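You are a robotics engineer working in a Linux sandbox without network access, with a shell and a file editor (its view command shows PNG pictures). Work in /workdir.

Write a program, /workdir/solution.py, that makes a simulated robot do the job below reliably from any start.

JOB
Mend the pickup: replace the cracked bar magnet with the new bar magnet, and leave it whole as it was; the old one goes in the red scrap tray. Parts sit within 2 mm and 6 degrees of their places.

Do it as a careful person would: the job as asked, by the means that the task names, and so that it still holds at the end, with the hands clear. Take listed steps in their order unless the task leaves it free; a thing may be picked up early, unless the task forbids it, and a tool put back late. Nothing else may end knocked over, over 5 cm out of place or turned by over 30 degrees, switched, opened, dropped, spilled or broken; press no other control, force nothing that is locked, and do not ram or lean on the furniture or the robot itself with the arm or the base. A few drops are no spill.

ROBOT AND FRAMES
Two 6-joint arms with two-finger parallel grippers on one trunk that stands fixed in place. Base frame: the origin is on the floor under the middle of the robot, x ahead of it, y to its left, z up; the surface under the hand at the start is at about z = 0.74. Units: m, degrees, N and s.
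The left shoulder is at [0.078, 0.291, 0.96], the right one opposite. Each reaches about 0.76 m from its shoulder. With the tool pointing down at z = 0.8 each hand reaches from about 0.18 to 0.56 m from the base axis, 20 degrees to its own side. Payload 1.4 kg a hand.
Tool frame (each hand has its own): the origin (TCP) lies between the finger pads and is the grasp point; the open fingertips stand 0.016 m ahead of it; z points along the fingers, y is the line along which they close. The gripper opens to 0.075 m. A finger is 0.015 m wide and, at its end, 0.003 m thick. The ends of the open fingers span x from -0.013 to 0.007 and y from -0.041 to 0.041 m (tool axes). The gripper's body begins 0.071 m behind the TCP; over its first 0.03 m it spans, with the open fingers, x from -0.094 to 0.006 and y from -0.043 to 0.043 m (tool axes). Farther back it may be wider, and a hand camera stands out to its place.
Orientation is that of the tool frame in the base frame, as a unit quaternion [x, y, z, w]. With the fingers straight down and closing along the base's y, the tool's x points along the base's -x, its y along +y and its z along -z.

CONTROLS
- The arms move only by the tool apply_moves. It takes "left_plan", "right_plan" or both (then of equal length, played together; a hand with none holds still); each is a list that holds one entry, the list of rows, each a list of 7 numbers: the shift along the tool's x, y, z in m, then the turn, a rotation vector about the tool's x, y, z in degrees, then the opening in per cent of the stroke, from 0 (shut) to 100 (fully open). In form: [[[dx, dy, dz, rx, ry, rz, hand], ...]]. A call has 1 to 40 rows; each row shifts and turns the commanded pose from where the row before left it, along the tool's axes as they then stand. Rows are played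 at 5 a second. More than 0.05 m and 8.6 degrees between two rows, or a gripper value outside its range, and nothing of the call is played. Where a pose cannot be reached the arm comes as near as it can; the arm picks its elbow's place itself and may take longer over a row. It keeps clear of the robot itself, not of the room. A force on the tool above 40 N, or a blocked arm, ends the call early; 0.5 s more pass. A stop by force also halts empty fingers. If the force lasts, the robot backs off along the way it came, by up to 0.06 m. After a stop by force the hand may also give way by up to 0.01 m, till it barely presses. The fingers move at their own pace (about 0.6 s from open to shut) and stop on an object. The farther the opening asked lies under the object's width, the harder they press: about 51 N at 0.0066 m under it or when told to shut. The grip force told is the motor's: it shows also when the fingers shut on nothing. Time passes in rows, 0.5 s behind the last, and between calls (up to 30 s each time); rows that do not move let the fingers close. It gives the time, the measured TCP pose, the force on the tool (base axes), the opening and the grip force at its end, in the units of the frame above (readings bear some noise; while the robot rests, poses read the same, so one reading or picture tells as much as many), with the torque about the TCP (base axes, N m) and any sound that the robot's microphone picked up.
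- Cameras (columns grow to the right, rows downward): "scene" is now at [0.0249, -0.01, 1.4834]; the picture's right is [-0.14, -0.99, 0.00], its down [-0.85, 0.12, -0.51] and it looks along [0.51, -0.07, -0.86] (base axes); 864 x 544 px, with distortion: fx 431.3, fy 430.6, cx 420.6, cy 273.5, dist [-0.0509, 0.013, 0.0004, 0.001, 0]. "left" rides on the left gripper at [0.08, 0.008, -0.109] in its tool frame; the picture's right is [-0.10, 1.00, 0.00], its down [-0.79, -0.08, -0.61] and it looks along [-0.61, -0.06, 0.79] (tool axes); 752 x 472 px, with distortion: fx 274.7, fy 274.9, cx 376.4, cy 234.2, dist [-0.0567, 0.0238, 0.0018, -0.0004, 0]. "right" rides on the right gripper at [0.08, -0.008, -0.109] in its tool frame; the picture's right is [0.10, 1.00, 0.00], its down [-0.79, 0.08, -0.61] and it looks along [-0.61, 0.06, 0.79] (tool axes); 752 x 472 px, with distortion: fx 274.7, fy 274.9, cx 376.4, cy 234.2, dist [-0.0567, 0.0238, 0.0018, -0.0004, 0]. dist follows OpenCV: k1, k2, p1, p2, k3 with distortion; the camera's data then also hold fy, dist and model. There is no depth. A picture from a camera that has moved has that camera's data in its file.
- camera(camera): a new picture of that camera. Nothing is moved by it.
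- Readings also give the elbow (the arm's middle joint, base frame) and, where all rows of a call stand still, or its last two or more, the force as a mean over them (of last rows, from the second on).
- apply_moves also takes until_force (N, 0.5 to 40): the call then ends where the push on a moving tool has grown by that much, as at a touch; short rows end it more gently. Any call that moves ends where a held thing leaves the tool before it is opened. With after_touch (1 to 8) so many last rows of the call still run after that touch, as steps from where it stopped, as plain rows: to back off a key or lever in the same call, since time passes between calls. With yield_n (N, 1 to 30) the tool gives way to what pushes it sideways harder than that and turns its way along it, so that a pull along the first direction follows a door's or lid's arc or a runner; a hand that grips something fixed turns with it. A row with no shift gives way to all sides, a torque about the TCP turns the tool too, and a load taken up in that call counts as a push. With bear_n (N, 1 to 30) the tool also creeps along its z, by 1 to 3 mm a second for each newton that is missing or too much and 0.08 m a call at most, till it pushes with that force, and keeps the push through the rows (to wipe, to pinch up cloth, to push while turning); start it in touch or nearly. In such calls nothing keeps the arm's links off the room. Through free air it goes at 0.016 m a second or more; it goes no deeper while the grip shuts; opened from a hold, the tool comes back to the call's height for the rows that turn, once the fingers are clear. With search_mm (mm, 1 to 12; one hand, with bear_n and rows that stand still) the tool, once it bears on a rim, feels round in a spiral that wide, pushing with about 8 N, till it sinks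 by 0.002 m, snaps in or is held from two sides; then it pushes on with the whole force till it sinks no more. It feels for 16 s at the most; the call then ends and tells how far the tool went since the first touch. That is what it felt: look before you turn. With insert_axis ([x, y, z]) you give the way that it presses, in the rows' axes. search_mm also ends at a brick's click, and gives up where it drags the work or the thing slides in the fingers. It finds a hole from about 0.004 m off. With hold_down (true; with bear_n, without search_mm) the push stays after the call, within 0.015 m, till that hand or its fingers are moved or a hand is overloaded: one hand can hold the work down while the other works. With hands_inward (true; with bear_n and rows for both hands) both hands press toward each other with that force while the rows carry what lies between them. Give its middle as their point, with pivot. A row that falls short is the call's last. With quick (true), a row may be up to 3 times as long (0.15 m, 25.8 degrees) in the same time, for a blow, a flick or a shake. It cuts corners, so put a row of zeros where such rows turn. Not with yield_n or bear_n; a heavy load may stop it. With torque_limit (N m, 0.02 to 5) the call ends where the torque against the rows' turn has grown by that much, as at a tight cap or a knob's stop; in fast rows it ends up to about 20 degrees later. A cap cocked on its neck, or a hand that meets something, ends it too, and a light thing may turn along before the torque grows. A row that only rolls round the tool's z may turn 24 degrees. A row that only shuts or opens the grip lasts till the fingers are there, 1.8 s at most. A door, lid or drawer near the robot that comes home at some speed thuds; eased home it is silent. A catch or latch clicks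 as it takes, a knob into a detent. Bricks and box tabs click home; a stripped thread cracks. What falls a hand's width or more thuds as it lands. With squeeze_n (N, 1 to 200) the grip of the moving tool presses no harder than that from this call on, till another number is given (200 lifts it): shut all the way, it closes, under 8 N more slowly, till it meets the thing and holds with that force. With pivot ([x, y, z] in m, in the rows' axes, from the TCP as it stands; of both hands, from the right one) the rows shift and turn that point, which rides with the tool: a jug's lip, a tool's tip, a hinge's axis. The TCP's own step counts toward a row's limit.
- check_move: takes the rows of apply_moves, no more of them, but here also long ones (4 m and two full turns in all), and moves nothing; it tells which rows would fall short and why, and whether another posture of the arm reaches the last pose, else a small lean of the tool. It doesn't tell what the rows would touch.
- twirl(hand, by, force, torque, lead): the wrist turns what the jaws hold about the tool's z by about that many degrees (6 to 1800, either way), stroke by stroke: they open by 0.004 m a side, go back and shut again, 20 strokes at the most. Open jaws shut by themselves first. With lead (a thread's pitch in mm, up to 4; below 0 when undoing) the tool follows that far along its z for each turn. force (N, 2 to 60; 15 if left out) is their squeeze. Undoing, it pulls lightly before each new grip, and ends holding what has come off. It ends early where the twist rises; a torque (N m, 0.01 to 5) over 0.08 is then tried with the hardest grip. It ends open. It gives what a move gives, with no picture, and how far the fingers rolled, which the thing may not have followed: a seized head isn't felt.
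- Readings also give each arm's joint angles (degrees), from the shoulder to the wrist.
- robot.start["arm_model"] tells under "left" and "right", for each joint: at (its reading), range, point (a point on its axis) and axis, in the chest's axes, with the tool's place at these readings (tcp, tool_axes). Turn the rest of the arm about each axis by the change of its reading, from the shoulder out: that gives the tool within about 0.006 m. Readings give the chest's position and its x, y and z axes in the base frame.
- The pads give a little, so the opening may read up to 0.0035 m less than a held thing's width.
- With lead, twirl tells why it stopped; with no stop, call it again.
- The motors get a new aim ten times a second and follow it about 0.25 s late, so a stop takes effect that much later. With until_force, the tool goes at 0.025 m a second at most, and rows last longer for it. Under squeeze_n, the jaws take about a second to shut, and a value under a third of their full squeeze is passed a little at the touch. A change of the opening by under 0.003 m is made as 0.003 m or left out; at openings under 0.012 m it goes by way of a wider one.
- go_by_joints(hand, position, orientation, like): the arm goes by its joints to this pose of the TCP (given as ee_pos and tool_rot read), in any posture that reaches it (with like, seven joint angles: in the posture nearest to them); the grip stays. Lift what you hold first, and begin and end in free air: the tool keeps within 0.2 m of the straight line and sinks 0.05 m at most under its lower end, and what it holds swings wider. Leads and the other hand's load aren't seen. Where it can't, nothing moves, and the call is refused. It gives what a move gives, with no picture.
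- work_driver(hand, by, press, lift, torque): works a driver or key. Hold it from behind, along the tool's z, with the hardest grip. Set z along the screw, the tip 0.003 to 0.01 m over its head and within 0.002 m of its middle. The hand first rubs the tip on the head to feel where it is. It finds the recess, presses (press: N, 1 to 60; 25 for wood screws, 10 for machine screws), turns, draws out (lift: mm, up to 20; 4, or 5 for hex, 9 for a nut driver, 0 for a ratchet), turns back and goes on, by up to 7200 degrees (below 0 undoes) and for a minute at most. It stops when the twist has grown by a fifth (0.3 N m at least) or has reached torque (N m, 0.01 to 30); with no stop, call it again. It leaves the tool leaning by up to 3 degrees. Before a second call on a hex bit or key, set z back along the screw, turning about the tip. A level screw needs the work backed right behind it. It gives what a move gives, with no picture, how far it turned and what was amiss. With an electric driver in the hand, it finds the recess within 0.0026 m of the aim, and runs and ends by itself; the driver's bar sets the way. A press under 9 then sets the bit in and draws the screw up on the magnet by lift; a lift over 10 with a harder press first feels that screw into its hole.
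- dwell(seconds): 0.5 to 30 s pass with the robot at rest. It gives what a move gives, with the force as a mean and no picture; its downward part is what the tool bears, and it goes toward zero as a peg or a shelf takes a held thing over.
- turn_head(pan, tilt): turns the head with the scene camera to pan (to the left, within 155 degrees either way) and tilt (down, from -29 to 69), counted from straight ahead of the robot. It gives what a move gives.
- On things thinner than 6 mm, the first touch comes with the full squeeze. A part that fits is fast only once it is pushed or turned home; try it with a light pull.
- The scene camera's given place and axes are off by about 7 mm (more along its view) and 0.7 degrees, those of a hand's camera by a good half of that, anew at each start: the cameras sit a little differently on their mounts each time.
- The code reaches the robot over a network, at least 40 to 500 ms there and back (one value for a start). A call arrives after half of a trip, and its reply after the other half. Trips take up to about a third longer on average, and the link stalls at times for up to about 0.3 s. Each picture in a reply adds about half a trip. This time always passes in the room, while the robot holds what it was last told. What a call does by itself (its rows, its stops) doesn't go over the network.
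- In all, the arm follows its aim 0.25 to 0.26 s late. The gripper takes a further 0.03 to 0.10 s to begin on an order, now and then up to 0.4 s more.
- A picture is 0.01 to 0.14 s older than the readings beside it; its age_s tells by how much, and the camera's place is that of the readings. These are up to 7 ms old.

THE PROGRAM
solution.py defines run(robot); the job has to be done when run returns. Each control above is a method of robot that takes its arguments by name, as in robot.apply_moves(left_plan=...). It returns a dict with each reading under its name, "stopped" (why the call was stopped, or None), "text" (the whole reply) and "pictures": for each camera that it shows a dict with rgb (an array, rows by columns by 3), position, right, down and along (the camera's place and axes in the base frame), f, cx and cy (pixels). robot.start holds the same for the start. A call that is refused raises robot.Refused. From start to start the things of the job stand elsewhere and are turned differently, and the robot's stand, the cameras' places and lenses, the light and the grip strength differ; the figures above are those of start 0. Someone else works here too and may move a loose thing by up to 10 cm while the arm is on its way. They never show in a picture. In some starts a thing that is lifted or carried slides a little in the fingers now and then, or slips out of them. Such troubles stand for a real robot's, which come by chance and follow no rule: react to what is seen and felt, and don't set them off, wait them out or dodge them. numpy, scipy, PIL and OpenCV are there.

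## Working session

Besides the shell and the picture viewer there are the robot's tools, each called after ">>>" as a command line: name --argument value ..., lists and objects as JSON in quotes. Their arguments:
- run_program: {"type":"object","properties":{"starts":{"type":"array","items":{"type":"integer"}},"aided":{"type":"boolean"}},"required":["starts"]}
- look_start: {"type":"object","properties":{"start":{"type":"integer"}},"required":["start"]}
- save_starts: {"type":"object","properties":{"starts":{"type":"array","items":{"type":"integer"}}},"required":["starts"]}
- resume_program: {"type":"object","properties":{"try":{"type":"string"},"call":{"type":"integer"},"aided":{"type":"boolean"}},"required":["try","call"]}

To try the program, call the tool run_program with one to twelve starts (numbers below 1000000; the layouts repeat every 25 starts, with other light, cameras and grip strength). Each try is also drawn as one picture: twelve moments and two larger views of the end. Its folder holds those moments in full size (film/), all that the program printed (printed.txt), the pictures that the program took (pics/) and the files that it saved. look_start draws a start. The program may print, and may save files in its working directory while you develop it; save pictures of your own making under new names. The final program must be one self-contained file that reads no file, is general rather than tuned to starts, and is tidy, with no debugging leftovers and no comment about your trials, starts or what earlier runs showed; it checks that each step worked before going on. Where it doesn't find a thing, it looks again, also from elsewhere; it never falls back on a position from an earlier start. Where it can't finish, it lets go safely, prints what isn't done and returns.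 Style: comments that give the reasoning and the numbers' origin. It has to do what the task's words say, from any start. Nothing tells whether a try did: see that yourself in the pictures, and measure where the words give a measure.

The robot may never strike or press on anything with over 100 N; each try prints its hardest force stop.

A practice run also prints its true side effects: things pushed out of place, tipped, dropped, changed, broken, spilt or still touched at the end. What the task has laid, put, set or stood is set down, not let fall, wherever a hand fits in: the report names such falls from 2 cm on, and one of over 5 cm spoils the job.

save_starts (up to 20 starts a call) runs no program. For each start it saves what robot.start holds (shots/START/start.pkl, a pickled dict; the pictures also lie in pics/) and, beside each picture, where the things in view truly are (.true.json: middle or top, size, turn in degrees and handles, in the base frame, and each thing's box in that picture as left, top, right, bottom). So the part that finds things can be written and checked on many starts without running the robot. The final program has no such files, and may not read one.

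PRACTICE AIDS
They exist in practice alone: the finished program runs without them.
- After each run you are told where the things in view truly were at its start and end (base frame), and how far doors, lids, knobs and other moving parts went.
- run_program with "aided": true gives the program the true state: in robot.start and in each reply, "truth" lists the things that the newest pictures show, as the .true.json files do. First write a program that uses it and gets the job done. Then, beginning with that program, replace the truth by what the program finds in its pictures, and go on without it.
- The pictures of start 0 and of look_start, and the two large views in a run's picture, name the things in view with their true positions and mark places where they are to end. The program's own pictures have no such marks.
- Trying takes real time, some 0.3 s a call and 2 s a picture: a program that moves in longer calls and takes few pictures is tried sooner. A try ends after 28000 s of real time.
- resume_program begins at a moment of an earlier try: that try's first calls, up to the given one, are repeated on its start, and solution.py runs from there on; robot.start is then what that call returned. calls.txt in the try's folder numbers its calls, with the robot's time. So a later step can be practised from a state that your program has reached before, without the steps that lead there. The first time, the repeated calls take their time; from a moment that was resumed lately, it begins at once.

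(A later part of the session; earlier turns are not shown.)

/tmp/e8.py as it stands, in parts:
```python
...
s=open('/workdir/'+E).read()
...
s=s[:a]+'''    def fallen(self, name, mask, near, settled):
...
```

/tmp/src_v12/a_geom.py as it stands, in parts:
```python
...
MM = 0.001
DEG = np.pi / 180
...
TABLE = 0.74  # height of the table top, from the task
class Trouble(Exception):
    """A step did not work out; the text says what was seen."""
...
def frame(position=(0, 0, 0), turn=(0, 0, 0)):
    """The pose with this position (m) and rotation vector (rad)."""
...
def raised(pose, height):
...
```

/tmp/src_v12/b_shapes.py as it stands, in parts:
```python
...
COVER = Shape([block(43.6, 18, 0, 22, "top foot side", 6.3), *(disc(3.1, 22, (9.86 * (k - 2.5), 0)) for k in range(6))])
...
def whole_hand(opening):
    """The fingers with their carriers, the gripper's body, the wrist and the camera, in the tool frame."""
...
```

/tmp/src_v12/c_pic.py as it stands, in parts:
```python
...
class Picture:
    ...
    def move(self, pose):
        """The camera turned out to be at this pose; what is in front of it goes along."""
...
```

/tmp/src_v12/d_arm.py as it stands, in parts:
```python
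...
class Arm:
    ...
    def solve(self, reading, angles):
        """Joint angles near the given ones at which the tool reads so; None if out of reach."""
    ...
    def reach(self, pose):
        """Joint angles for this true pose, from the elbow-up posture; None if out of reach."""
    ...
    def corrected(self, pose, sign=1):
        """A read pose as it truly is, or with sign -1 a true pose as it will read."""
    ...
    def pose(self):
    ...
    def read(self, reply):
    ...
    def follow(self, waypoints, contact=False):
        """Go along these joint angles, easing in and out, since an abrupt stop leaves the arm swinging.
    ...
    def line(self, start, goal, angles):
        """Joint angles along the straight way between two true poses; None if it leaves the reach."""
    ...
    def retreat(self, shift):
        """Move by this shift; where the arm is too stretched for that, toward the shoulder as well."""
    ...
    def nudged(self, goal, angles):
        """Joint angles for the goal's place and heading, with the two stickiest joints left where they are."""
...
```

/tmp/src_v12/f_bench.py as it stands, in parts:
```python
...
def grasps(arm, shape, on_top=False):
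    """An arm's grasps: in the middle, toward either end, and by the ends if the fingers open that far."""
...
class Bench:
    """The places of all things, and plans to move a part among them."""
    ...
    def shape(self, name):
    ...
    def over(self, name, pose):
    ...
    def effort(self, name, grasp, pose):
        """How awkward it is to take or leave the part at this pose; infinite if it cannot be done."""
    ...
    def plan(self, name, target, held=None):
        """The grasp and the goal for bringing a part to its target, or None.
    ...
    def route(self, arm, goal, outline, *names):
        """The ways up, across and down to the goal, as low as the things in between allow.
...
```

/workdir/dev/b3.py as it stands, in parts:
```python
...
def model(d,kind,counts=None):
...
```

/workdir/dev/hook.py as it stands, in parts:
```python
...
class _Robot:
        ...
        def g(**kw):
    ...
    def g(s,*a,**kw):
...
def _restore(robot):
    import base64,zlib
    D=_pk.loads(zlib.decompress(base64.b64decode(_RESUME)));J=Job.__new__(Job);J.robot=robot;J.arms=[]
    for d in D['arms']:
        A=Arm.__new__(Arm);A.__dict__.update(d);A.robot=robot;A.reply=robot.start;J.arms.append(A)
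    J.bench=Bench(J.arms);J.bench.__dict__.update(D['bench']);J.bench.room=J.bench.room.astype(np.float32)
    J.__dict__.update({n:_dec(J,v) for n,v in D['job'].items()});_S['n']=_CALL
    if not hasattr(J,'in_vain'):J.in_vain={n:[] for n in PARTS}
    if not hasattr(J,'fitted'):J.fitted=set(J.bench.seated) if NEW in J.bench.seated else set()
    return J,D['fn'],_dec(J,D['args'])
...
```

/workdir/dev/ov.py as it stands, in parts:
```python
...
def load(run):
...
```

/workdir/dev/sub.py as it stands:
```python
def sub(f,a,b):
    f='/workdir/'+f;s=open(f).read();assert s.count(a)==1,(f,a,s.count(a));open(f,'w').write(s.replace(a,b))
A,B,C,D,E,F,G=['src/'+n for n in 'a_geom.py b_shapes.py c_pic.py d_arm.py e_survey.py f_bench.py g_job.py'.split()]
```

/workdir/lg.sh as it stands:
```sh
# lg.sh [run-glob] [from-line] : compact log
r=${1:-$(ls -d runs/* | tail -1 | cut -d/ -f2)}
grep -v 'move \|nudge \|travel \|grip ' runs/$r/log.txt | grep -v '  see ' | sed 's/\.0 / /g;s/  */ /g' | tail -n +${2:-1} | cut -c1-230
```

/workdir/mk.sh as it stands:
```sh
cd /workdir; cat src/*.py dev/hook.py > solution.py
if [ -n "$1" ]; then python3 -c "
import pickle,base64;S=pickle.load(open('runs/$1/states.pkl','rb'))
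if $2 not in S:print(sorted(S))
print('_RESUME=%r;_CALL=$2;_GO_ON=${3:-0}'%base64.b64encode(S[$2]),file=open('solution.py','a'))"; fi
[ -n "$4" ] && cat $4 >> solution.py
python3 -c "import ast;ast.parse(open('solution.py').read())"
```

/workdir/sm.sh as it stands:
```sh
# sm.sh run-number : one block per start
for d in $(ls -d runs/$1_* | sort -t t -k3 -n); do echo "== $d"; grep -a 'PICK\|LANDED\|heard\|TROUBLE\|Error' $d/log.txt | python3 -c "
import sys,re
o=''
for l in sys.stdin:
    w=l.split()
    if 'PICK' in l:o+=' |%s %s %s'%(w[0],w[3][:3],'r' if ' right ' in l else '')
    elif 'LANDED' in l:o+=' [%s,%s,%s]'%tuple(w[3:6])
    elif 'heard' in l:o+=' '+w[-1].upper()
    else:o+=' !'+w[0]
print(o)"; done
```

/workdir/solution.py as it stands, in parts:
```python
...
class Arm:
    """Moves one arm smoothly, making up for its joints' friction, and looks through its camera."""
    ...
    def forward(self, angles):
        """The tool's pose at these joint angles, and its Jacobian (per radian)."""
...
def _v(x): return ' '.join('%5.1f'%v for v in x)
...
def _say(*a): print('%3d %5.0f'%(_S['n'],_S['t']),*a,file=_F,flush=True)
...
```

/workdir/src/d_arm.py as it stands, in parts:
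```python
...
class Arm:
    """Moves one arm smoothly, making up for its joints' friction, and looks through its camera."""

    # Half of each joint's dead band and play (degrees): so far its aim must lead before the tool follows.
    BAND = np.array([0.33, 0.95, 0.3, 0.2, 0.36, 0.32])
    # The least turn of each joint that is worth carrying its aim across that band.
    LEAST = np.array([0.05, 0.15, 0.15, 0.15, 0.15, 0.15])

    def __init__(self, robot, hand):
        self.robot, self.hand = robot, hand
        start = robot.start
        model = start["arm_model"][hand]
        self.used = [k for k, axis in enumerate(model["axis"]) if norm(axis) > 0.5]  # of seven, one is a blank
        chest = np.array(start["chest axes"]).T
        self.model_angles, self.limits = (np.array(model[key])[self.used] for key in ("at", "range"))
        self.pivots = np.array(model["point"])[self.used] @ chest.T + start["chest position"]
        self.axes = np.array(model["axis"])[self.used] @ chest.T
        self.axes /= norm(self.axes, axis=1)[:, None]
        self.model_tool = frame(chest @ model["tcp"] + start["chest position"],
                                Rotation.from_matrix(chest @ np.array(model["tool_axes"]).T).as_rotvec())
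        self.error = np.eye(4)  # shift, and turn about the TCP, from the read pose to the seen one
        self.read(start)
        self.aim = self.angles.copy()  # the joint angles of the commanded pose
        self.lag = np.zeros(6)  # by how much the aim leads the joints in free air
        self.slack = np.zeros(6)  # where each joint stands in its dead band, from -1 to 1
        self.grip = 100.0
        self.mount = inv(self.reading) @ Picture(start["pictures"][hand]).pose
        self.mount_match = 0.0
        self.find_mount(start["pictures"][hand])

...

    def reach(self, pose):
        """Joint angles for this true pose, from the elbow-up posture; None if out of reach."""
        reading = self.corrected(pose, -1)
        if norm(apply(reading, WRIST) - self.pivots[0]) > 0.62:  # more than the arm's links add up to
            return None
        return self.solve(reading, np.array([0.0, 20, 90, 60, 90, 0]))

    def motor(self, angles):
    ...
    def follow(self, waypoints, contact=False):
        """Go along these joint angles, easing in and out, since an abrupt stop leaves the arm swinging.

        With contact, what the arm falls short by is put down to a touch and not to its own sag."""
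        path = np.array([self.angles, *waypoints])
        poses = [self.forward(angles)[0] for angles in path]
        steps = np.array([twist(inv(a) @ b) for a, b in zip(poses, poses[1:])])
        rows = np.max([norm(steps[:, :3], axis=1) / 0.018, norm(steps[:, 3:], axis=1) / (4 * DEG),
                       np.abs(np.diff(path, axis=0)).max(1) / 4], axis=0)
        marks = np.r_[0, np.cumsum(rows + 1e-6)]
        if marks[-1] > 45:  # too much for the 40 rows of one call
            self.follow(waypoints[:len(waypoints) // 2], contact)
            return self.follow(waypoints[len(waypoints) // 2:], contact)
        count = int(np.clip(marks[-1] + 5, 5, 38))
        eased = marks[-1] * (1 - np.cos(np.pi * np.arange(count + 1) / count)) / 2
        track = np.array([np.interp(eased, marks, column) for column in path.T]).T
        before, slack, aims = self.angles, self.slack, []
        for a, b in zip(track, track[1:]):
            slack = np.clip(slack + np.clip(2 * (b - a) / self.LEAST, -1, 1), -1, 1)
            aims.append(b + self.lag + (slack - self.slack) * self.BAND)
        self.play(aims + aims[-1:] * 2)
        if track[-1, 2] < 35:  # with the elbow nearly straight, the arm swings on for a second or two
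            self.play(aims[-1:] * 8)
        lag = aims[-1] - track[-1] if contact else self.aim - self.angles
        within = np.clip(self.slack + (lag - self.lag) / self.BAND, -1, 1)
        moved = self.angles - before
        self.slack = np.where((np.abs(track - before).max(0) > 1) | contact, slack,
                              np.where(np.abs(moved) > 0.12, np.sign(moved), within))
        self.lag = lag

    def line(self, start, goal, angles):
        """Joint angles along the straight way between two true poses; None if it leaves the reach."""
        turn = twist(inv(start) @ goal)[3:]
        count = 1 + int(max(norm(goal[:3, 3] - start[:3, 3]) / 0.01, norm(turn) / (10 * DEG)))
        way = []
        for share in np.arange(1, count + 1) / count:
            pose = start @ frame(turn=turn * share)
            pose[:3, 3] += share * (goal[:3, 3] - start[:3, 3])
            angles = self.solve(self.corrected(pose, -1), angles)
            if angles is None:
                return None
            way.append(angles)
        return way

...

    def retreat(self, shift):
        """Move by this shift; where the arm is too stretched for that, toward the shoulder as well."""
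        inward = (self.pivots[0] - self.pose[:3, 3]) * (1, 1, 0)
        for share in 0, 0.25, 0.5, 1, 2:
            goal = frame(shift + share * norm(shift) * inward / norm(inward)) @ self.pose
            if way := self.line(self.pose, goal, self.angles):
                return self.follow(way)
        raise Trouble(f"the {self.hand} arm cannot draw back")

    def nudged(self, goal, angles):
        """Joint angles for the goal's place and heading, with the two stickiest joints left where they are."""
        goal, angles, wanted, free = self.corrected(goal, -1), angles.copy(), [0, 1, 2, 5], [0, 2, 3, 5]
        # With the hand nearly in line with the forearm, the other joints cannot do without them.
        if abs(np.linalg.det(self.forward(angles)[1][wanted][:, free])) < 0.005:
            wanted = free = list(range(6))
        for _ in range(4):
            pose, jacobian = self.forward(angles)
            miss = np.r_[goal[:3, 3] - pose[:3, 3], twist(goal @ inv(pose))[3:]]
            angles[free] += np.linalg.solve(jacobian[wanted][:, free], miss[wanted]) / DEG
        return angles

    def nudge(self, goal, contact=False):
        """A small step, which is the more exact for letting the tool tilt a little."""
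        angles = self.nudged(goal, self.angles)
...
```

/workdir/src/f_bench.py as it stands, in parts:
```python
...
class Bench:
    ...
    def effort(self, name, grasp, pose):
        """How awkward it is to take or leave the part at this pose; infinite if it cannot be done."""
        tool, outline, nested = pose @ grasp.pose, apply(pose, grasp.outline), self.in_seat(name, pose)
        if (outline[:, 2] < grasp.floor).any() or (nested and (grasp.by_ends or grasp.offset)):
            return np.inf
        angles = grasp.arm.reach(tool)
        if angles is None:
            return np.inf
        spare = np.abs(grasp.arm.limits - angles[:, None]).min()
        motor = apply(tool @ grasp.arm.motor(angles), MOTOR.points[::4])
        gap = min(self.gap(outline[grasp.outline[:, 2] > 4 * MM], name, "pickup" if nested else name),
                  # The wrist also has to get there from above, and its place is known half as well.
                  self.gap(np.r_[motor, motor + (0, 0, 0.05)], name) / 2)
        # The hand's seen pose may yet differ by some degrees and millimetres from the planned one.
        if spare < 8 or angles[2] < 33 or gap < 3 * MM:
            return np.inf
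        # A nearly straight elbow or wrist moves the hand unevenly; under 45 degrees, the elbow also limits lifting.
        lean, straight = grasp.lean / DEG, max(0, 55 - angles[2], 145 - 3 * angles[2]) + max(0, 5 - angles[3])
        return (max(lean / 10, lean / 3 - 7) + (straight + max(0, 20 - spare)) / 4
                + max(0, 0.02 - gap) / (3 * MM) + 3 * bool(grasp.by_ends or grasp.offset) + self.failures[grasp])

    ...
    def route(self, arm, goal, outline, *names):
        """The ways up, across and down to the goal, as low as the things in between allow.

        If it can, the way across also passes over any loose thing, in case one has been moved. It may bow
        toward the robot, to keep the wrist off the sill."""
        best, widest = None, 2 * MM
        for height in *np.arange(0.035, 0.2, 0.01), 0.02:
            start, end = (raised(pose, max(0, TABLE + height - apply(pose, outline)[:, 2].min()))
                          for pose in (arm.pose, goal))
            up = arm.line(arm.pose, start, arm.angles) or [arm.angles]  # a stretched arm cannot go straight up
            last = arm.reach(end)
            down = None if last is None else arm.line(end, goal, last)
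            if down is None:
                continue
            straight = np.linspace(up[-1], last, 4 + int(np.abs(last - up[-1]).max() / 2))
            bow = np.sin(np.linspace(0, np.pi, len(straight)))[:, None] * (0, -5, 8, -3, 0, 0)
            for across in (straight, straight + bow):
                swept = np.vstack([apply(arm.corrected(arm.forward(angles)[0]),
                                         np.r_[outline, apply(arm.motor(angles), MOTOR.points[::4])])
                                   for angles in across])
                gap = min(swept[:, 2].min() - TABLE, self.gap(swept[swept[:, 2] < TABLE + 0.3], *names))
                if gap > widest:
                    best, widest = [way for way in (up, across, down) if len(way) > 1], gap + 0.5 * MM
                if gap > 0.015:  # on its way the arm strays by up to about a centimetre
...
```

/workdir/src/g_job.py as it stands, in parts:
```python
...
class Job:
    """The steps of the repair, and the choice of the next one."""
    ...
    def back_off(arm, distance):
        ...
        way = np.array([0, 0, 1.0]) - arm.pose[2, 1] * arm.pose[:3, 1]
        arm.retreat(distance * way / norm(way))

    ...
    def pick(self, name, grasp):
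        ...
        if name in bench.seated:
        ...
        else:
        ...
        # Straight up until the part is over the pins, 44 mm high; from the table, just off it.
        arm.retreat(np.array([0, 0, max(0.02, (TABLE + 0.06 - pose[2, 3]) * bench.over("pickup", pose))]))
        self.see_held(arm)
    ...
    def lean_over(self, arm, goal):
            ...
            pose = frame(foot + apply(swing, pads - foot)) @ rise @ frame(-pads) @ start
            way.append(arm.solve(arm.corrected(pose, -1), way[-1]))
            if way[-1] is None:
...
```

```bash
cd /workdir; sh sm.sh 070; grep -a '' runs/070_start198/log.txt | awk '$1<=22' | sed 's/\.0 / /g;s/  */ /g' | cut -c1-260; sh lg.sh 070_start168 | cut -c1-150 | awk '$1>=100 && $1<=300' | grep -v 'ODD\|SLID\|steer'
```

```text
== runs/070_start167
 |4 cov  POP |37 bob  |65 cra  |91 cra r |123 new r |150 new  [0.1,0.2,-0.2] |188 bob  [0.3,0.7,-0.1] |223 cov  [-0.1,-0.6,0.9] SNAP
== runs/070_start168
 |4 cov  POP |35 bob  |64 cra  |91 cra r !110 |119 cra r !136 |144 cra r |175 new r |204 new  [-0.6,-0.1,-0.8] |241 bob  !260 |267 bob  |296 bob  [0.3,-0.3,-0.2] |330 cov  [0.0,0.3,0.6] SNAP
== runs/070_start169
 |4 cov  POP |35 bob  |67 cra r |99 new  [-0.2,0.6,-0.9] |155 bob  !161 |166 bob  [0.4,0.2,-1.4] |203 cov  [0.3,-0.2,0.3] SNAP
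== runs/070_start170
 |4 cov  POP |35 bob  |63 cra  |89 cra r |125 new  [0.5,0.1,-0.1] |161 bob  [-0.1,0.3,0.5] |212 cov  [-0.1,-0.1,0.7] SNAP
== runs/070_start174
 |4 cov  POP |34 bob  |61 cra  |87 cra r |121 new  !142 |157 new r |190 new  [0.3,0.5,-0.5] |224 bob  [0.0,-0.0,-0.1] |258 cov  [0.5,0.0,0.4] SNAP
== runs/070_start175
 |4 cov  POP |36 bob  |67 cra  |91 cra r |122 new  [-0.1,-0.2,0.1] |155 bob  [0.6,0.6,-0.0] |195 cov  [0.1,0.3,0.6] SNAP
== runs/070_start176
 |4 cov  POP |36 bob  |67 cra  |94 cra r |127 new  [0.0,-0.5,0.0] |163 bob  [-0.4,-0.5,-0.0] |201 cov  [0.1,-0.5,1.1] SNAP
== runs/070_start177
 |4 cov  POP |31 bob  |62 cra  |86 cra r |123 new  [0.0,0.3,-0.3] |156 bob  [0.0,0.6,-0.3] |197 cov  [0.0,0.2,0.7] SNAP
== runs/070_start178
 |4 cov  POP |36 bob  |64 cra  |91 cra r |123 new  [0.9,0.4,-0.0] |159 bob  [-0.4,0.3,0.2] |196 cov  [-0.1,0.3,0.9] SNAP
== runs/070_start179
 |4 cov  POP |36 bob  |66 cra  |92 cra r |124 new  [-0.4,-0.4,-0.3] |157 bob  [-0.2,-0.3,-0.1] |195 cov  [0.2,0.3,0.3] SNAP
== runs/070_start198
 |4 cov  !9 |15 cov  POP |44 bob  |69 cra  |93 cra r |122 new  [-0.6,0.0,0.3] |159 bob  [0.6,0.5,0.3] |197 cov  [0.1,0.1,0.8] SNAP
== runs/070_start221
 |4 cov  POP |33 bob  |59 cra  |84 cra r |115 new  [-1.5,0.0,1.7] |152 bob  !171 |178 bob  [0.9,0.5,-0.7] |220 cov  [0.4,-0.2,1.1] SNAP
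 0 0 see fingers 0.86 4.4 -0.3 1.9 -0.1 0.3 -0.0
 0 0 see fingers 0.83 4.1 0.9 -5.4 -0.2 -0 0.2
 4 10 ODD 
 4 10 SURVEY body 0 0 0; pickup 543 62 -90; leaflet 634 141 -97; tray 478 -206 176; rest 472 -108 -91; new magnet 508 -51 -21; cracked magnet 543 62 -90; bobbin 543 62 -90; cover 543 62 -90; sill 552 64 -90
 4 10 see P3 0.76 -23.2 6.2 4.4 5.1 1.6 -1.8
 4 10 see P3 0.84 7.6 24.4 -6 0.1 1.3 -5.0
 4 10 TRANSFER cover -> table
 4 10 PICK cover left lean 10 ends False off 0 way 0 at 542.7 61.6 768 -0 -0 -90.3
 5 18 grip 50 -> 50.0
 5 18 travel left err 7.1 -24.5 10.6 -1.6 5.1 1.8
 7 25 see P3 0.75 28.4 8.1 19.7 -1.4 -5.9 -0.2
 7 25 travel left err -4 -8.7 -2.1 4.3 3.6 2.2
 9 32 STOP stopped in row 5 (left hand): the arm was blocked (hand on something outside); the commanded pose is now the measured one [0.5446, 0.074, 0.8099] [0.2356, -0.3507, 1.0018]
 9 32 TROUBLE the left arm stopped: stopped in row 5 (left hand): the arm was blocked (hand on something outside); the commanded pose is now the measured one
 10 34 grip 54 -> 54.0
 12 39 travel left err -4 -8.7 -2.1 4.3 3.6 2.2
 15 48 ODD 
 15 48 SURVEY body 0 0 0; pickup 543 62 -90; leaflet 634 141 -97; tray 478 -206 176; rest 472 -108 -91; new magnet 508 -51 -21; cracked magnet 543 62 -90; bobbin 543 62 -90; cover 543 62 -90; sill 552 64 -90
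 15 48 TRANSFER cover -> table
 15 48 PICK cover left lean 20 ends False off 0 way 0 at 542.7 61.6 768 -0 -0 -90.3
 16 56 grip 50 -> 50.0
 16 56 travel left err -4 -8.7 -2.1 4.3 3.6 2.2
 18 63 see P3 0.80 1.1 3.6 5.2 0.7 0.7 0.2
 21 69 nudge -1.7 5.7 -4 | 0.5 0.7 0.5 left 2.4 -1.7 6.6 | -0.2 -0.8 0.1 F 2.4 -1.8 0.1
 22 69 steer 2.2 -4.4 h15 y-0.5 | -0.3 0.5 h6 y-0 m0.76 tilt 0.2 0.9 elbow 45
108 240 LAY 506 -160.2 744 0 0 -0.3
110 246 STOP stopped in row 8 (right hand): the held thing left the tool; the commanded pose is now the measured one [0.2341, 0.3445, 1.0107] [0.4171,
110 246 TROUBLE the right arm stopped: stopped in row 8 (right hand): the held thing left the tool; the commanded pose is now the measured one
116 259 SURVEY body 0 0 0; pickup 498 129 -90; leaflet 622 248 -90; tray 506 -160 -90; rest 427 -43 -93; new magnet 505 15 -116; cracked magnet 411 -8
116 259 INSPECT cracked magnet 410.7 -8.4 740 0 0 -5.8
119 275 in seat cracked magnet -0.15
119 275 MADE OUT cracked magnet merit 0.82 way 0 405.1 -13.9 743.8 -20.5 -5.8 -2 
119 275 TRANSFER cracked magnet -> tray
119 275 PICK cracked magnet right lean 30 ends False off 0 way 0 at 405.1 -13.9 743.8 -20.5 -5.8 -2.0
136 327 TROUBLE the fingers missed the cracked magnet
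141 340 SURVEY body 0 0 0; pickup 498 129 -90; leaflet 622 248 -90; tray 506 -160 -90; rest 426 -49 -97; new magnet 505 16 -116; cracked magnet 412 -1
141 340 INSPECT cracked magnet 412.4 -13.7 740 0 0 -5.9
144 356 in seat cracked magnet -0.15
144 356 MADE OUT cracked magnet merit 0.90 way 0 406.5 -20 740 0 0 -6.3 
144 356 TRANSFER cracked magnet -> tray
144 356 PICK cracked magnet right lean 30 ends False off -15 way 0 at 406.5 -20 740 0 0 -6.3
161 406 LAY 506 -160.3 744 0 0 -0.2
175 435 TRANSFER new magnet -> pickup
175 435 PICK new magnet right lean 20 ends False off 0 way 0 at 504.7 15.5 740 -0 -0 -115.6
193 474 LAY 380 60 740 0 0 135.0
204 501 TRANSFER new magnet -> pickup
204 501 PICK new magnet left lean 10 ends False off 0 way 0 at 377.3 61.5 740 0 0 135.0
222 545 INSERT
237 572 LANDED -0.6 -0.1 -0.8 0.6 -0.2 -0.1 
241 578 in seat new magnet 0.65
241 578 TRANSFER bobbin -> pickup
241 578 PICK bobbin left lean 10 ends False off 0 way 0 at 490.6 272.9 740 -0 -0 -91.7
258 607 INSERT
260 613 STOP stopped in row 8 (left hand): the held thing left the tool; the commanded pose is now the measured one [0.4867, 0.1817, 0.8234] [0.2307, 
260 613 TROUBLE the left arm stopped: stopped in row 8 (left hand): the held thing left the tool; the commanded pose is now the measured one
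264 622 SURVEY body 0 0 0; pickup 498 129 -90; leaflet 622 248 -90; tray 506 -161 -90; rest 426 -49 -97; new magnet 498 129 -90; bobbin 484 224 -80; c
264 622 INSPECT bobbin 483.6 224.4 740 0 0 -80.0
267 636 in seat bobbin 0.39
267 636 MADE OUT bobbin merit 0.68 way 0 477.9 218.4 750.8 -11.3 -11.1 -88.8 
267 636 TRANSFER bobbin -> table
267 636 PICK bobbin left lean 10 ends False off 0 way 0 at 477.9 218.4 750.8 -11.3 -11.1 -88.8
286 678 LAY 390 360 740 0 0 -89.3
296 698 TRANSFER bobbin -> pickup
296 698 PICK bobbin left lean 10 ends False off 0 way 0 at 388 361.9 740 0 0 -88.2
```

```bash
cd /workdir && ls runs/070_start198 runs/070_start198/film; head -12 runs/070_start198/calls.txt; cat > /tmp/ex.py <<'E'
_pl=Arm.play
def _play(s,aims,**o):
    _say('   play',len(aims),'from',_v(s.angles),'to',_v(aims[-1]),'tcp',_v(1000*s.forward(aims[-1])[0][:3,3]),'zmin %.0f'%min(1000*s.forward(a)[0][2,3] for a in aims))
    try:_pl(s,aims,**o)
    finally:_say('     got',_v(s.angles),_v(1000*s.reading[:3,3]),'F',_v(s.reply[s.hand+'_wrist_force']))
    if _S['n']>10:raise SystemExit
Arm.play=_play
E
sh mk.sh 070_start198 4 0 /tmp/ex.py; sed -i 's/raise SystemExit/raise ValueError/' solution.py
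```

```text
runs/070_start198:
calls.txt
film
film.png
fits.pkl
log.txt
pics
printed.txt
solution.py
states.pkl
truth.pkl

runs/070_start198/film:
00_0s.png
01_25s.png
02_48s.png
03_75s.png
04_104s.png
05_132s.png
06_163s.png
07_206s.png
08_266s.png
09_340s.png
10_422s.png
11_491s.png
1 3.5 s apply_moves
2 8.2 s apply_moves
3 9.5 s turn_head
4 9.7 s camera
5 18.5 s apply_moves
6 25.2 s apply_moves
7 25.4 s camera
8 31.0 s apply_moves
9 32.5 s apply_moves
10 34.0 s apply_moves
11 36.3 s apply_moves
12 38.6 s apply_moves
```

>>> resume_program --try "runs/070_start198" --call 4

```text
start 198: the program ran to its end; ended at 18 s after 3 calls; force stops 0; side effects: none; picture: runs/071_start198/film.png
truly, at the start (base frame, m): new bar magnet middle [0.511, -0.033, 0.743], turned 159.0 degrees; pickup cover middle [0.545, 0.08, 0.779], turned -90.0 degrees; red scrap tray top [0.48, -0.187, 0.744], turned 176.0 degrees; magnet rest middle [0.475, -0.09, 0.744], turned -90.0 degrees; red scrap tray middle [0.48, -0.187, 0.752], turned 176.0 degrees
truly, at the end (base frame, m): new bar magnet middle [0.511, -0.033, 0.743], turned 159.0 degrees; wound bobbin middle [0.545, 0.08, 0.782], turned -90.0 degrees; pickup cover middle [0.545, 0.08, 0.779], turned -90.0 degrees; red scrap tray top [0.48, -0.187, 0.744], turned 176.0 degrees; pickup leaflet middle [0.709, 0.151, 0.873], turned -96.0 degrees; magnet rest middle [0.475, -0.09, 0.744], turned -90.0 degrees; red scrap tray middle [0.48, -0.187, 0.752], turned 176.0 degrees
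7 there is no clear way for the
```

```bash
cd /workdir && sed 's/\.0 / /g;s/  */ /g' runs/071_start198/log.txt | cut -c1-260; python3 dev/ov.py 070_start198 2 1.15 7:0,0,752,472 18:0,0,752,472
```

```text
 4 0 TRANSFER cover -> table
 4 0 PICK cover left lean 10 ends False off 0 way 0 at 542.7 61.6 768 -0 -0 -90.3
 4 0 play 1 from -14.4 -19.2 114.4 75.2 87.8 -14.1 to -14.4 -20 115.2 74.3 87.1 -14.2 tcp 234.7 347.5 1001.4 zmin 1001
 5 11 got -14.5 -19.5 114.6 74.9 87.3 -14.1 234.3 348.3 1002.3 F 1.7 0.2 1.5
 5 11 grip 50 -> 50.0
 5 11 travel left err 7.1 -24.5 10.6 -1.6 5.1 1.8
 5 11 play 30 from -14.5 -19.5 114.6 74.9 87.3 -14.1 to 23.6 38.1 79.9 54.7 83.4 -69.4 tcp 474.8 143 862.1 zmin 862
 6 18 got 23.2 37.3 80.2 55.1 83.7 -69 473.9 146.9 866.8 F -2 0.9 -0.6
 7 18 see P3 0.71 28.4 8.3 19.4 -1.4 -5.5 -0.2
 7 18 travel left err -4.4 -7.9 -2.5 3.9 3.6 2.2
 7 18 TROUBLE there is no clear way for the left hand
 7 18 END cpu 1
```

View /workdir/pics/m1.png

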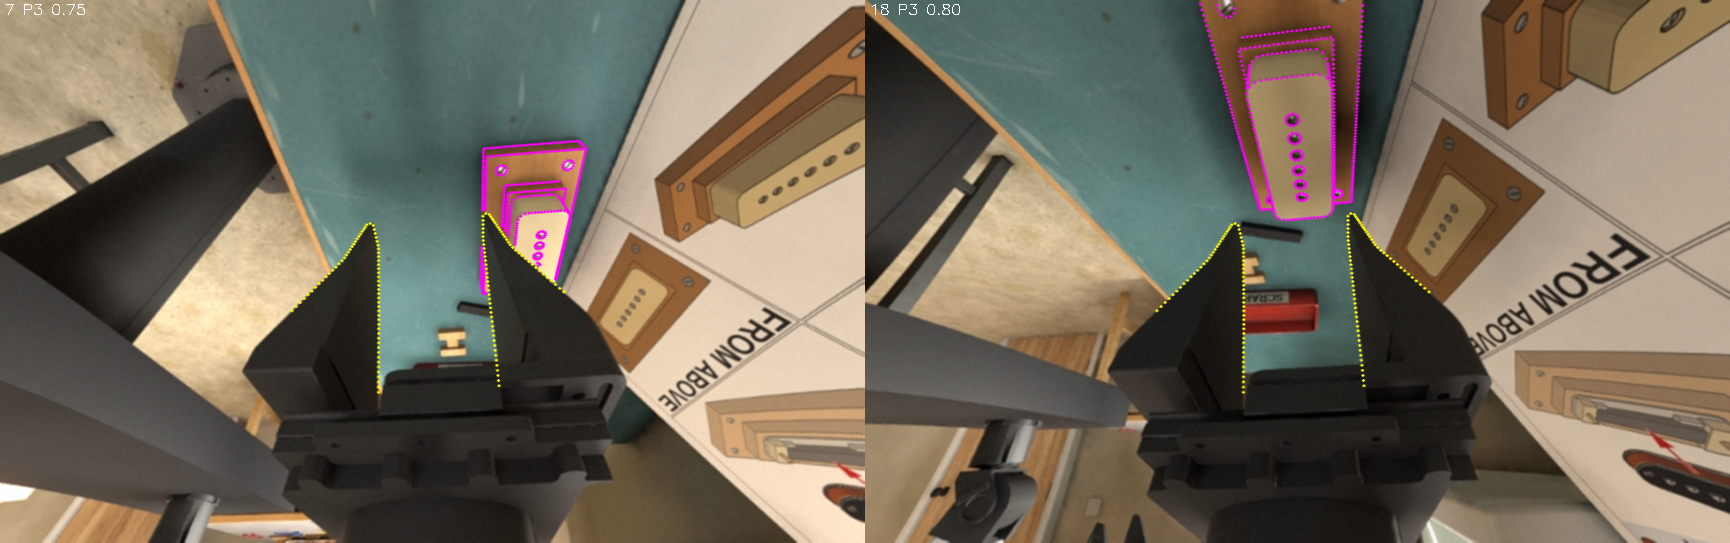

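```bash
cd /workdir && cat > dev/j2.py <<'E'
exec(open('/workdir/dev/u.py').read())
import zlib
np.set_printoptions(precision=1,suppress=True,linewidth=150)
D=pickle.loads(zlib.decompress(pickle.load(open('runs/070_start198/states.pkl','rb'))[4]))
arms=[]
for d in D['arms']:
    A=Arm.__new__(Arm);A.__dict__.update(d);arms.append(A)
B=Bench(arms);B.__dict__.update(D['bench']);B.room=B.room.astype(np.float32)
arm=arms[0];g,goal=B.plan('cover','table');print(g.lean/DEG,g.quarters)
entry=g.shape.size[2]-g.tips-2*MM
G=raised(B.place['cover']@g.pose,entry+.047)
print('planned',arm.reach(B.place['cover']@g.pose),arm.reach(G))
arm.angles=np.array([23.2,37.3,80.2,55.1,83.7,-69]);arm.reading=arm.forward(arm.angles)[0]
arm.error=frame(np.array([-4,-8.7,-2.1])*MM,np.array([4.3,3.6,2.2])*DEG)
print('now',arm.reach(B.place['cover']@g.pose),arm.reach(G),1000*G[:3,3])
for h,l in [(g.lean/DEG,l) for l in (10,15,20,25,30)]:
    k=[q for q in grasps(arm,COVER) if q.quarters==g.quarters and not q.offset and abs(q.lean/DEG-l)<1][0]
    print(l,B.effort('cover',k,B.place['cover']),arm.reach(B.place['cover']@k.pose),arm.reach(raised(B.place['cover']@k.pose,entry+.047)))
for way in B.route(arm,G,whole_hand(.05).points[::4]):
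    print('way')
    for a in np.array(way)[::max(1,len(way)//6)].tolist()+[way[-1]]:print(np.array(a),1000*arm.forward(np.array(a))[0][:3,3])
print(arm.limits)
E
python3 dev/j2.py
```

```text
10.0 0
planned [ 26.7  63.9  51.2  56.9  84.5 -65.5] [ 26.7  61.5  42.4  68.   84.5 -65.5]
now [ 25.7  68.   39.8  63.1  78.4 -66.2] [ 25.7  71.3  20.2  79.5  78.4 -66.2] [542.7  63.3 851.9]
10 7.387225811253661 [ 25.7  68.   39.8  63.1  78.4 -66.2] [ 25.7  71.3  20.2  79.5  78.4 -66.2]
15 3.520392508833554 [ 24.1  64.5  46.9  57.9  73.6 -67.3] [ 24.1  63.8  35.   70.4  73.6 -67.3]
20 2.651128588986479 [ 22.5  61.9  52.4  53.5  68.6 -68.4] [ 22.5  60.   42.8  65.   68.6 -68.4]
25 2.5 [ 20.9  60.   56.9  49.7  63.6 -69.3] [ 20.9  57.3  48.7  60.6  63.6 -69.3]
30 2.9999999999999996 [ 19.3  58.7  60.6  46.2  58.5 -70.2] [ 19.3  55.4  53.4  56.7  58.5 -70.2]
way
[ 23.2  37.3  80.2  55.1  83.7 -69. ] [473.8 147.2 866.3]
[ 23.6  42.4  71.1  58.8  82.9 -68.6] [492.5 133.1 867.8]
[ 24.   47.6  62.   62.5  82.1 -68.1] [508.5 119.8 868.1]
[ 24.4  52.7  52.9  66.2  81.3 -67.7] [521.9 107.4 867.1]
[ 24.7  57.9  43.8  69.9  80.5 -67.3] [532.6  96.1 864.9]
[ 25.1  63.   34.7  73.6  79.7 -66.9] [540.3  85.8 861.5]
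[ 25.5  68.2  25.6  77.3  78.9 -66.4] [545.2  76.8 857.1]
[ 25.7  71.3  20.2  79.5  78.4 -66.2] [546.7  72.  854. ]
[[-148.  173.]
 [ -88.  118.]
 [   2.  175.]
 [ -88.   88.]
 [   2.  178.]
 [-118.  118.]]
```

```bash
cd /workdir && cat > /tmp/ex.py <<'E'
def _tr(J,*a):
    arm=J.arms[0]
    pre=np.array([-25,37.3,80.2,55.1,83.7,-69])
    arm.follow([pre])
    for e,s,w in (36,63.5,70.5),(32,65.5,72.8),(28,67.4,75),(24,69.3,77.3),(20,71.3,79.5):
        arm.follow([pre])
        goal=np.array([-25,s,e,w,78.4,-66.2]);o=[]
        pl=Arm.play
        def play(s,aims,**k):
            if len(aims)==8:
                for _ in range(8):
                    pl(s,aims[:1]);o.append('%.0f/%.0f'%(s.angles[2],1000*(s.reading[2,3]-s.forward(goal)[0][2,3])))
            else:
                pl(s,aims);o.append('%.0f/%.0f'%(s.angles[2],1000*(s.reading[2,3]-s.forward(goal)[0][2,3])))
        Arm.play=play
        try:arm.follow(np.linspace(pre,goal,20))
        except Trouble:pass
        Arm.play=pl
        print(e,'aim %.0f'%arm.aim[2],*o)
Job.transfer=_tr
E
sh mk.sh 070_start198 4 0 /tmp/ex.py
```

```text
(no output)
```

>>> resume_program --try "runs/070_start198" --call 4

```text
start 198: the program ran to its end; ended at 82 s after 36 calls; force stops 0; side effects: none; picture: runs/072_start198/film.png
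truly, at the start (base frame, m): new bar magnet middle [0.511, -0.033, 0.743], turned 159.0 degrees; pickup cover middle [0.545, 0.08, 0.779], turned -90.0 degrees; red scrap tray top [0.48, -0.187, 0.744], turned 176.0 degrees; magnet rest middle [0.475, -0.09, 0.744], turned -90.0 degrees; red scrap tray middle [0.48, -0.187, 0.752], turned 176.0 degrees
truly, at the end (base frame, m): new bar magnet middle [0.511, -0.033, 0.743], turned 159.0 degrees; pickup cover middle [0.545, 0.08, 0.779], turned -90.0 degrees; red scrap tray top [0.48, -0.187, 0.744], turned 176.0 degrees; red scrap tray middle [0.48, -0.187, 0.752], turned 176.0 degrees; pickup leaflet middle [0.709, 0.151, 0.873], turned -96.0 degrees; magnet rest middle [0.475, -0.09, 0.744], turned -90.0 degrees
36 aim 36 36/-10
32 aim 32 33/-2 33/-2 33/-2 33/-2 33/-2 33/-2 32/0 32/0 32/0
28 aim 28 29/-3 28/-1 28/-1 28/-1 28/-1 28/-1 28/-1 28/-1 28/-1
24 aim 24 25/1 29/-18 30/-22 30/-22 30/-22 29/-22 29/-22 29/-22 29/-22
40 the left arm stopped: stopped   arm was blocked; th
20 aim 29 24/-36
```

```bash
cd /workdir && rm -rf /tmp/src_v13 && cp -r src /tmp/src_v13 && python3 - <<'E'
exec(open('dev/sub.py').read())
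sub(D,'''    LEAST = np.array([0.05, 0.15, 0.15, 0.15, 0.15, 0.15])
''','''    LEAST = np.array([0.05, 0.15, 0.15, 0.15, 0.15, 0.15])
    ELBOW_UP = np.array([0.0, 20, 90, 60, 90, 0])  # the posture that the arm works in
    STRAIGHTEST = 28  # degrees of the elbow; with less, the hand sags by centimetres
''')
sub(D,'''        self.pivots = np.array(model["point"])''','''        self.limits[2, 0] = self.STRAIGHTEST
        self.pivots = np.array(model["point"])''')
sub(D,'''    def reach(self, pose):
        """Joint angles for this true pose, from the elbow-up posture; None if out of reach."""
''','''    def reach(self, pose, angles=ELBOW_UP):
        """Joint angles near the given ones for this true pose; None if out of reach."""
''')
sub(D,'''        return self.solve(reading, np.array([0.0, 20, 90, 60, 90, 0]))
''','''        return self.solve(reading, angles)

    def reach_toward(self, pose, angles=ELBOW_UP):
        """The same, but where the arm would be too stretched, for a pose up to 5 cm nearer to the shoulder."""
        inward = (self.pivots[0] - pose[:3, 3]) * (1, 1, 0)
        for distance in np.arange(0, 0.05, 0.002):
            found = self.reach(frame(distance * inward / norm(inward)) @ pose, angles)
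            if found is not None and found[2] > self.STRAIGHTEST + 4:
                return found
        return None
''')
sub(D,'''        if track[-1, 2] < 35:  #''','''        if track[-1, 2] < 40:  #''')
sub(D,'''        """Joint angles along the straight way between two true poses; None if it leaves the reach."""''',
'''        """Joint angles along the way between two true poses, as straight as the reach allows; or None."""''')
sub(D,'''            angles = self.solve(self.corrected(pose, -1), angles)
            if angles is None:
                return None
            way.append(angles)''','''            angles = self.reach_toward(pose, angles)
            if angles is None:
                return None
            way.append(angles)''')
s=open(D).read();i=s.index('    def retreat(');j=s.index('    def nudged(');open(D,'w').write(s[:i]+s[j:])
sub(D,'''miss[wanted]) / DEG
        return angles
''','''miss[wanted]) / DEG
        if angles[2] < self.STRAIGHTEST:
            raise Trouble(f"the {self.hand} arm would be too stretched")
        return angles
''')
sub(G,'''        arm.retreat(distance * way / norm(way))''','''        arm.move(frame(distance * way / norm(way)) @ arm.pose)''')
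sub(G,'''        arm.retreat(np.array([0, 0, max(0.02, (TABLE + 0.06 - pose[2, 3]) * bench.over("pickup", pose))]))''',
'''        arm.move(raised(arm.pose, max(0.02, (TABLE + 0.06 - pose[2, 3]) * bench.over("pickup", pose))))''')
sub(G,'''            way.append(arm.solve(arm.corrected(pose, -1), way[-1]))''','''            way.append(arm.reach(pose, way[-1]))''')
sub(F,'''        if spare < 8 or angles[2] < 33 or gap < 3 * MM:''','''        if spare < 8 or gap < 3 * MM:''')
sub(F,'''        # A nearly straight elbow or wrist moves the hand unevenly; under 45 degrees, the elbow also limits lifting.
        lean, straight = grasp.lean / DEG, max(0, 55 - angles[2], 145 - 3 * angles[2]) + max(0, 5 - angles[3])
''','''        # A nearly straight elbow or wrist moves the hand unevenly.
        lean, straight = grasp.lean / DEG, max(0, 55 - angles[2]) + max(0, 5 - angles[3])
''')
sub(F,'''        best, widest = None, 2 * MM
        for height in *np.arange(0.035, 0.2, 0.01), 0.02:
''','''        best, widest, last = None, 2 * MM, arm.reach_toward(goal)
        if last is None:
            raise Trouble(f"the {arm.hand} arm does not reach {goal[:3, 3].round(3)}")
        for height in *np.arange(0.035, 0.2, 0.01), 0.02:
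''')
sub(F,'''            up = arm.line(arm.pose, start, arm.angles) or [arm.angles]  # a stretched arm cannot go straight up
            last = arm.reach(end)
            down = None if last is None else arm.line(end, goal, last)
            if down is None:
                continue
            straight = np.linspace(up[-1], last, 4 + int(np.abs(last - up[-1]).max() / 2))
''','''            up, rise = arm.line(arm.pose, start, arm.angles) or [arm.angles], arm.line(goal, end, last)
            if rise is None:
                continue
            down = [*rise[-2::-1], last]
            straight = np.linspace(up[-1], rise[-1], 4 + int(np.abs(rise[-1] - up[-1]).max() / 2))
''')
E
grep -n 'retreat\|\.solve(\|\.reach(' src/*.py | grep -v linalg; awk 'length>120' src/*.py; python3 -c "print([1][-2::-1],[1,2,3][-2::-1])"; cat dev/u.py | head -20; sed -i 's/^    A=Arm.__new__(Arm);A.__dict__.update(d);arms/    A=Arm.__new__(Arm);A.__dict__.update(d);A.limits[2,0]=28;arms/' dev/j2.py; sed -i 's/A.__dict__.update(d);A.robot=robot;/A.__dict__.update(d);A.limits[2,0]=28;A.robot=robot;/' dev/hook.py; python3 dev/j2.py
```

```text
src/d_arm.py:79:        return self.solve(reading, angles)
src/d_arm.py:85:            found = self.reach(frame(distance * inward / norm(inward)) @ pose, angles)
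src/d_arm.py:117:        exact = self.solve(self.reading, rounded)
src/d_arm.py:202:        angles = self.reach(goal)
src/f_bench.py:102:        angles = grasp.arm.reach(tool)
src/g_job.py:408:            way.append(arm.reach(pose, way[-1]))
src/g_job.py:511:            arm.follow([arm.reach(self.aside(arm))])
[] [2, 1]
import sys,glob,json,pickle,time,os
import numpy as np,cv2
np.set_printoptions(precision=2,suppress=True,linewidth=220,formatter={'float':lambda x:'%6.2f'%x})
for f in sorted(glob.glob('/workdir/src/*.py')): exec(compile(open(f).read(),f,'exec'))
def loadpic(f):
    d=json.load(open(f[:-4]+'.json'));d['rgb']=cv2.imread(f)[:,:,::-1].copy();return d
def draw(pic,items,crop=(215,0,535,280),z=3,txt=''):
    im=cv2.resize(np.clip(pic.rgb[crop[1]:crop[3],crop[0]:crop[2]],0,255).astype(np.uint8),None,fx=z,fy=z,interpolation=cv2.INTER_CUBIC)
    for k,(B,M) in enumerate(items):
        for u in (pic.project(M,pic.visible_edges(B,M)[0])-crop[:2]+.5)*z-.5:
            if np.abs(u).max()<1e4: cv2.circle(im,(int(u[0]*16),int(u[1]*16)),13,[(255,0,255),(0,255,0),(0,0,255),(255,255,0)][k%4],-1,cv2.LINE_AA,4)
    cv2.putText(im,txt,(4,14),0,.5,(255,255,255),1)
    return im
def sheet(ims,cols,f='/workdir/pics/m1.png'):
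    h=max(m.shape[0] for m in ims);w=max(m.shape[1] for m in ims);W=np.zeros((h*((len(ims)+cols-1)//cols),w*cols,3),np.uint8)
    for i,m in enumerate(ims):W[i//cols*h:i//cols*h+m.shape[0],i%cols*w:i%cols*w+m.shape[1]]=m
    cv2.imwrite(f,W[:,:,::-1])
def mmdeg(M): return twist(M)/spread(1,1,1,1,1,1)
S10=[1,2,7,8,11,13,17,19,21,22,23,24]
def toolpose(e):
10.0 0
planned [ 26.7  63.9  51.2  56.9  84.5 -65.5] [ 26.7  61.5  42.4  68.   84.5 -65.5]
now [ 25.7  68.   39.8  63.1  78.4 -66.2] None [542.7  63.3 851.9]
10 6.841483874169107 [ 25.7  68.   39.8  63.1  78.4 -66.2] None
15 3.7907850176671083 [ 24.1  64.5  46.9  57.9  73.6 -67.3] [ 24.1  63.8  35.   70.4  73.6 -67.3]
20 2.651128588986479 [ 22.5  61.9  52.4  53.5  68.6 -68.4] [ 22.5  60.   42.8  65.   68.6 -68.4]
25 2.5 [ 20.9  60.   56.9  49.7  63.6 -69.3] [ 20.9  57.3  48.7  60.6  63.6 -69.3]
30 2.9999999999999996 [ 19.3  58.7  60.6  46.2  58.5 -70.2] [ 19.3  55.4  53.4  56.7  58.5 -70.2]
way
[ 23.2  37.3  80.2  55.1  83.7 -69. ] [473.8 147.2 866.3]
[ 23.6  41.4  73.1  57.8  82.9 -68.6] [488.6 134.9 866.8]
[ 24.   45.6  65.9  60.6  82.1 -68.2] [501.9 123.1 866.4]
[ 24.3  49.7  58.8  63.3  81.4 -67.8] [513.5 111.7 865.2]
[ 24.7  53.9  51.7  66.1  80.6 -67.3] [523.3 100.9 863.2]
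[ 25.1  58.   44.5  68.8  79.8 -66.9] [531.4  90.8 860.5]
[ 25.5  62.2  37.4  71.5  79.  -66.5] [537.8  81.3 857. ]
[ 25.7  65.3  32.1  73.6  78.4 -66.2] [541.3  74.7 854. ]
[[-148.  173.]
 [ -88.  118.]
 [  28.  175.]
 [ -88.   88.]
 [   2.  178.]
 [-118.  118.]]
```

```bash
cd /workdir && sh mk.sh
```

```text
(no output)
```

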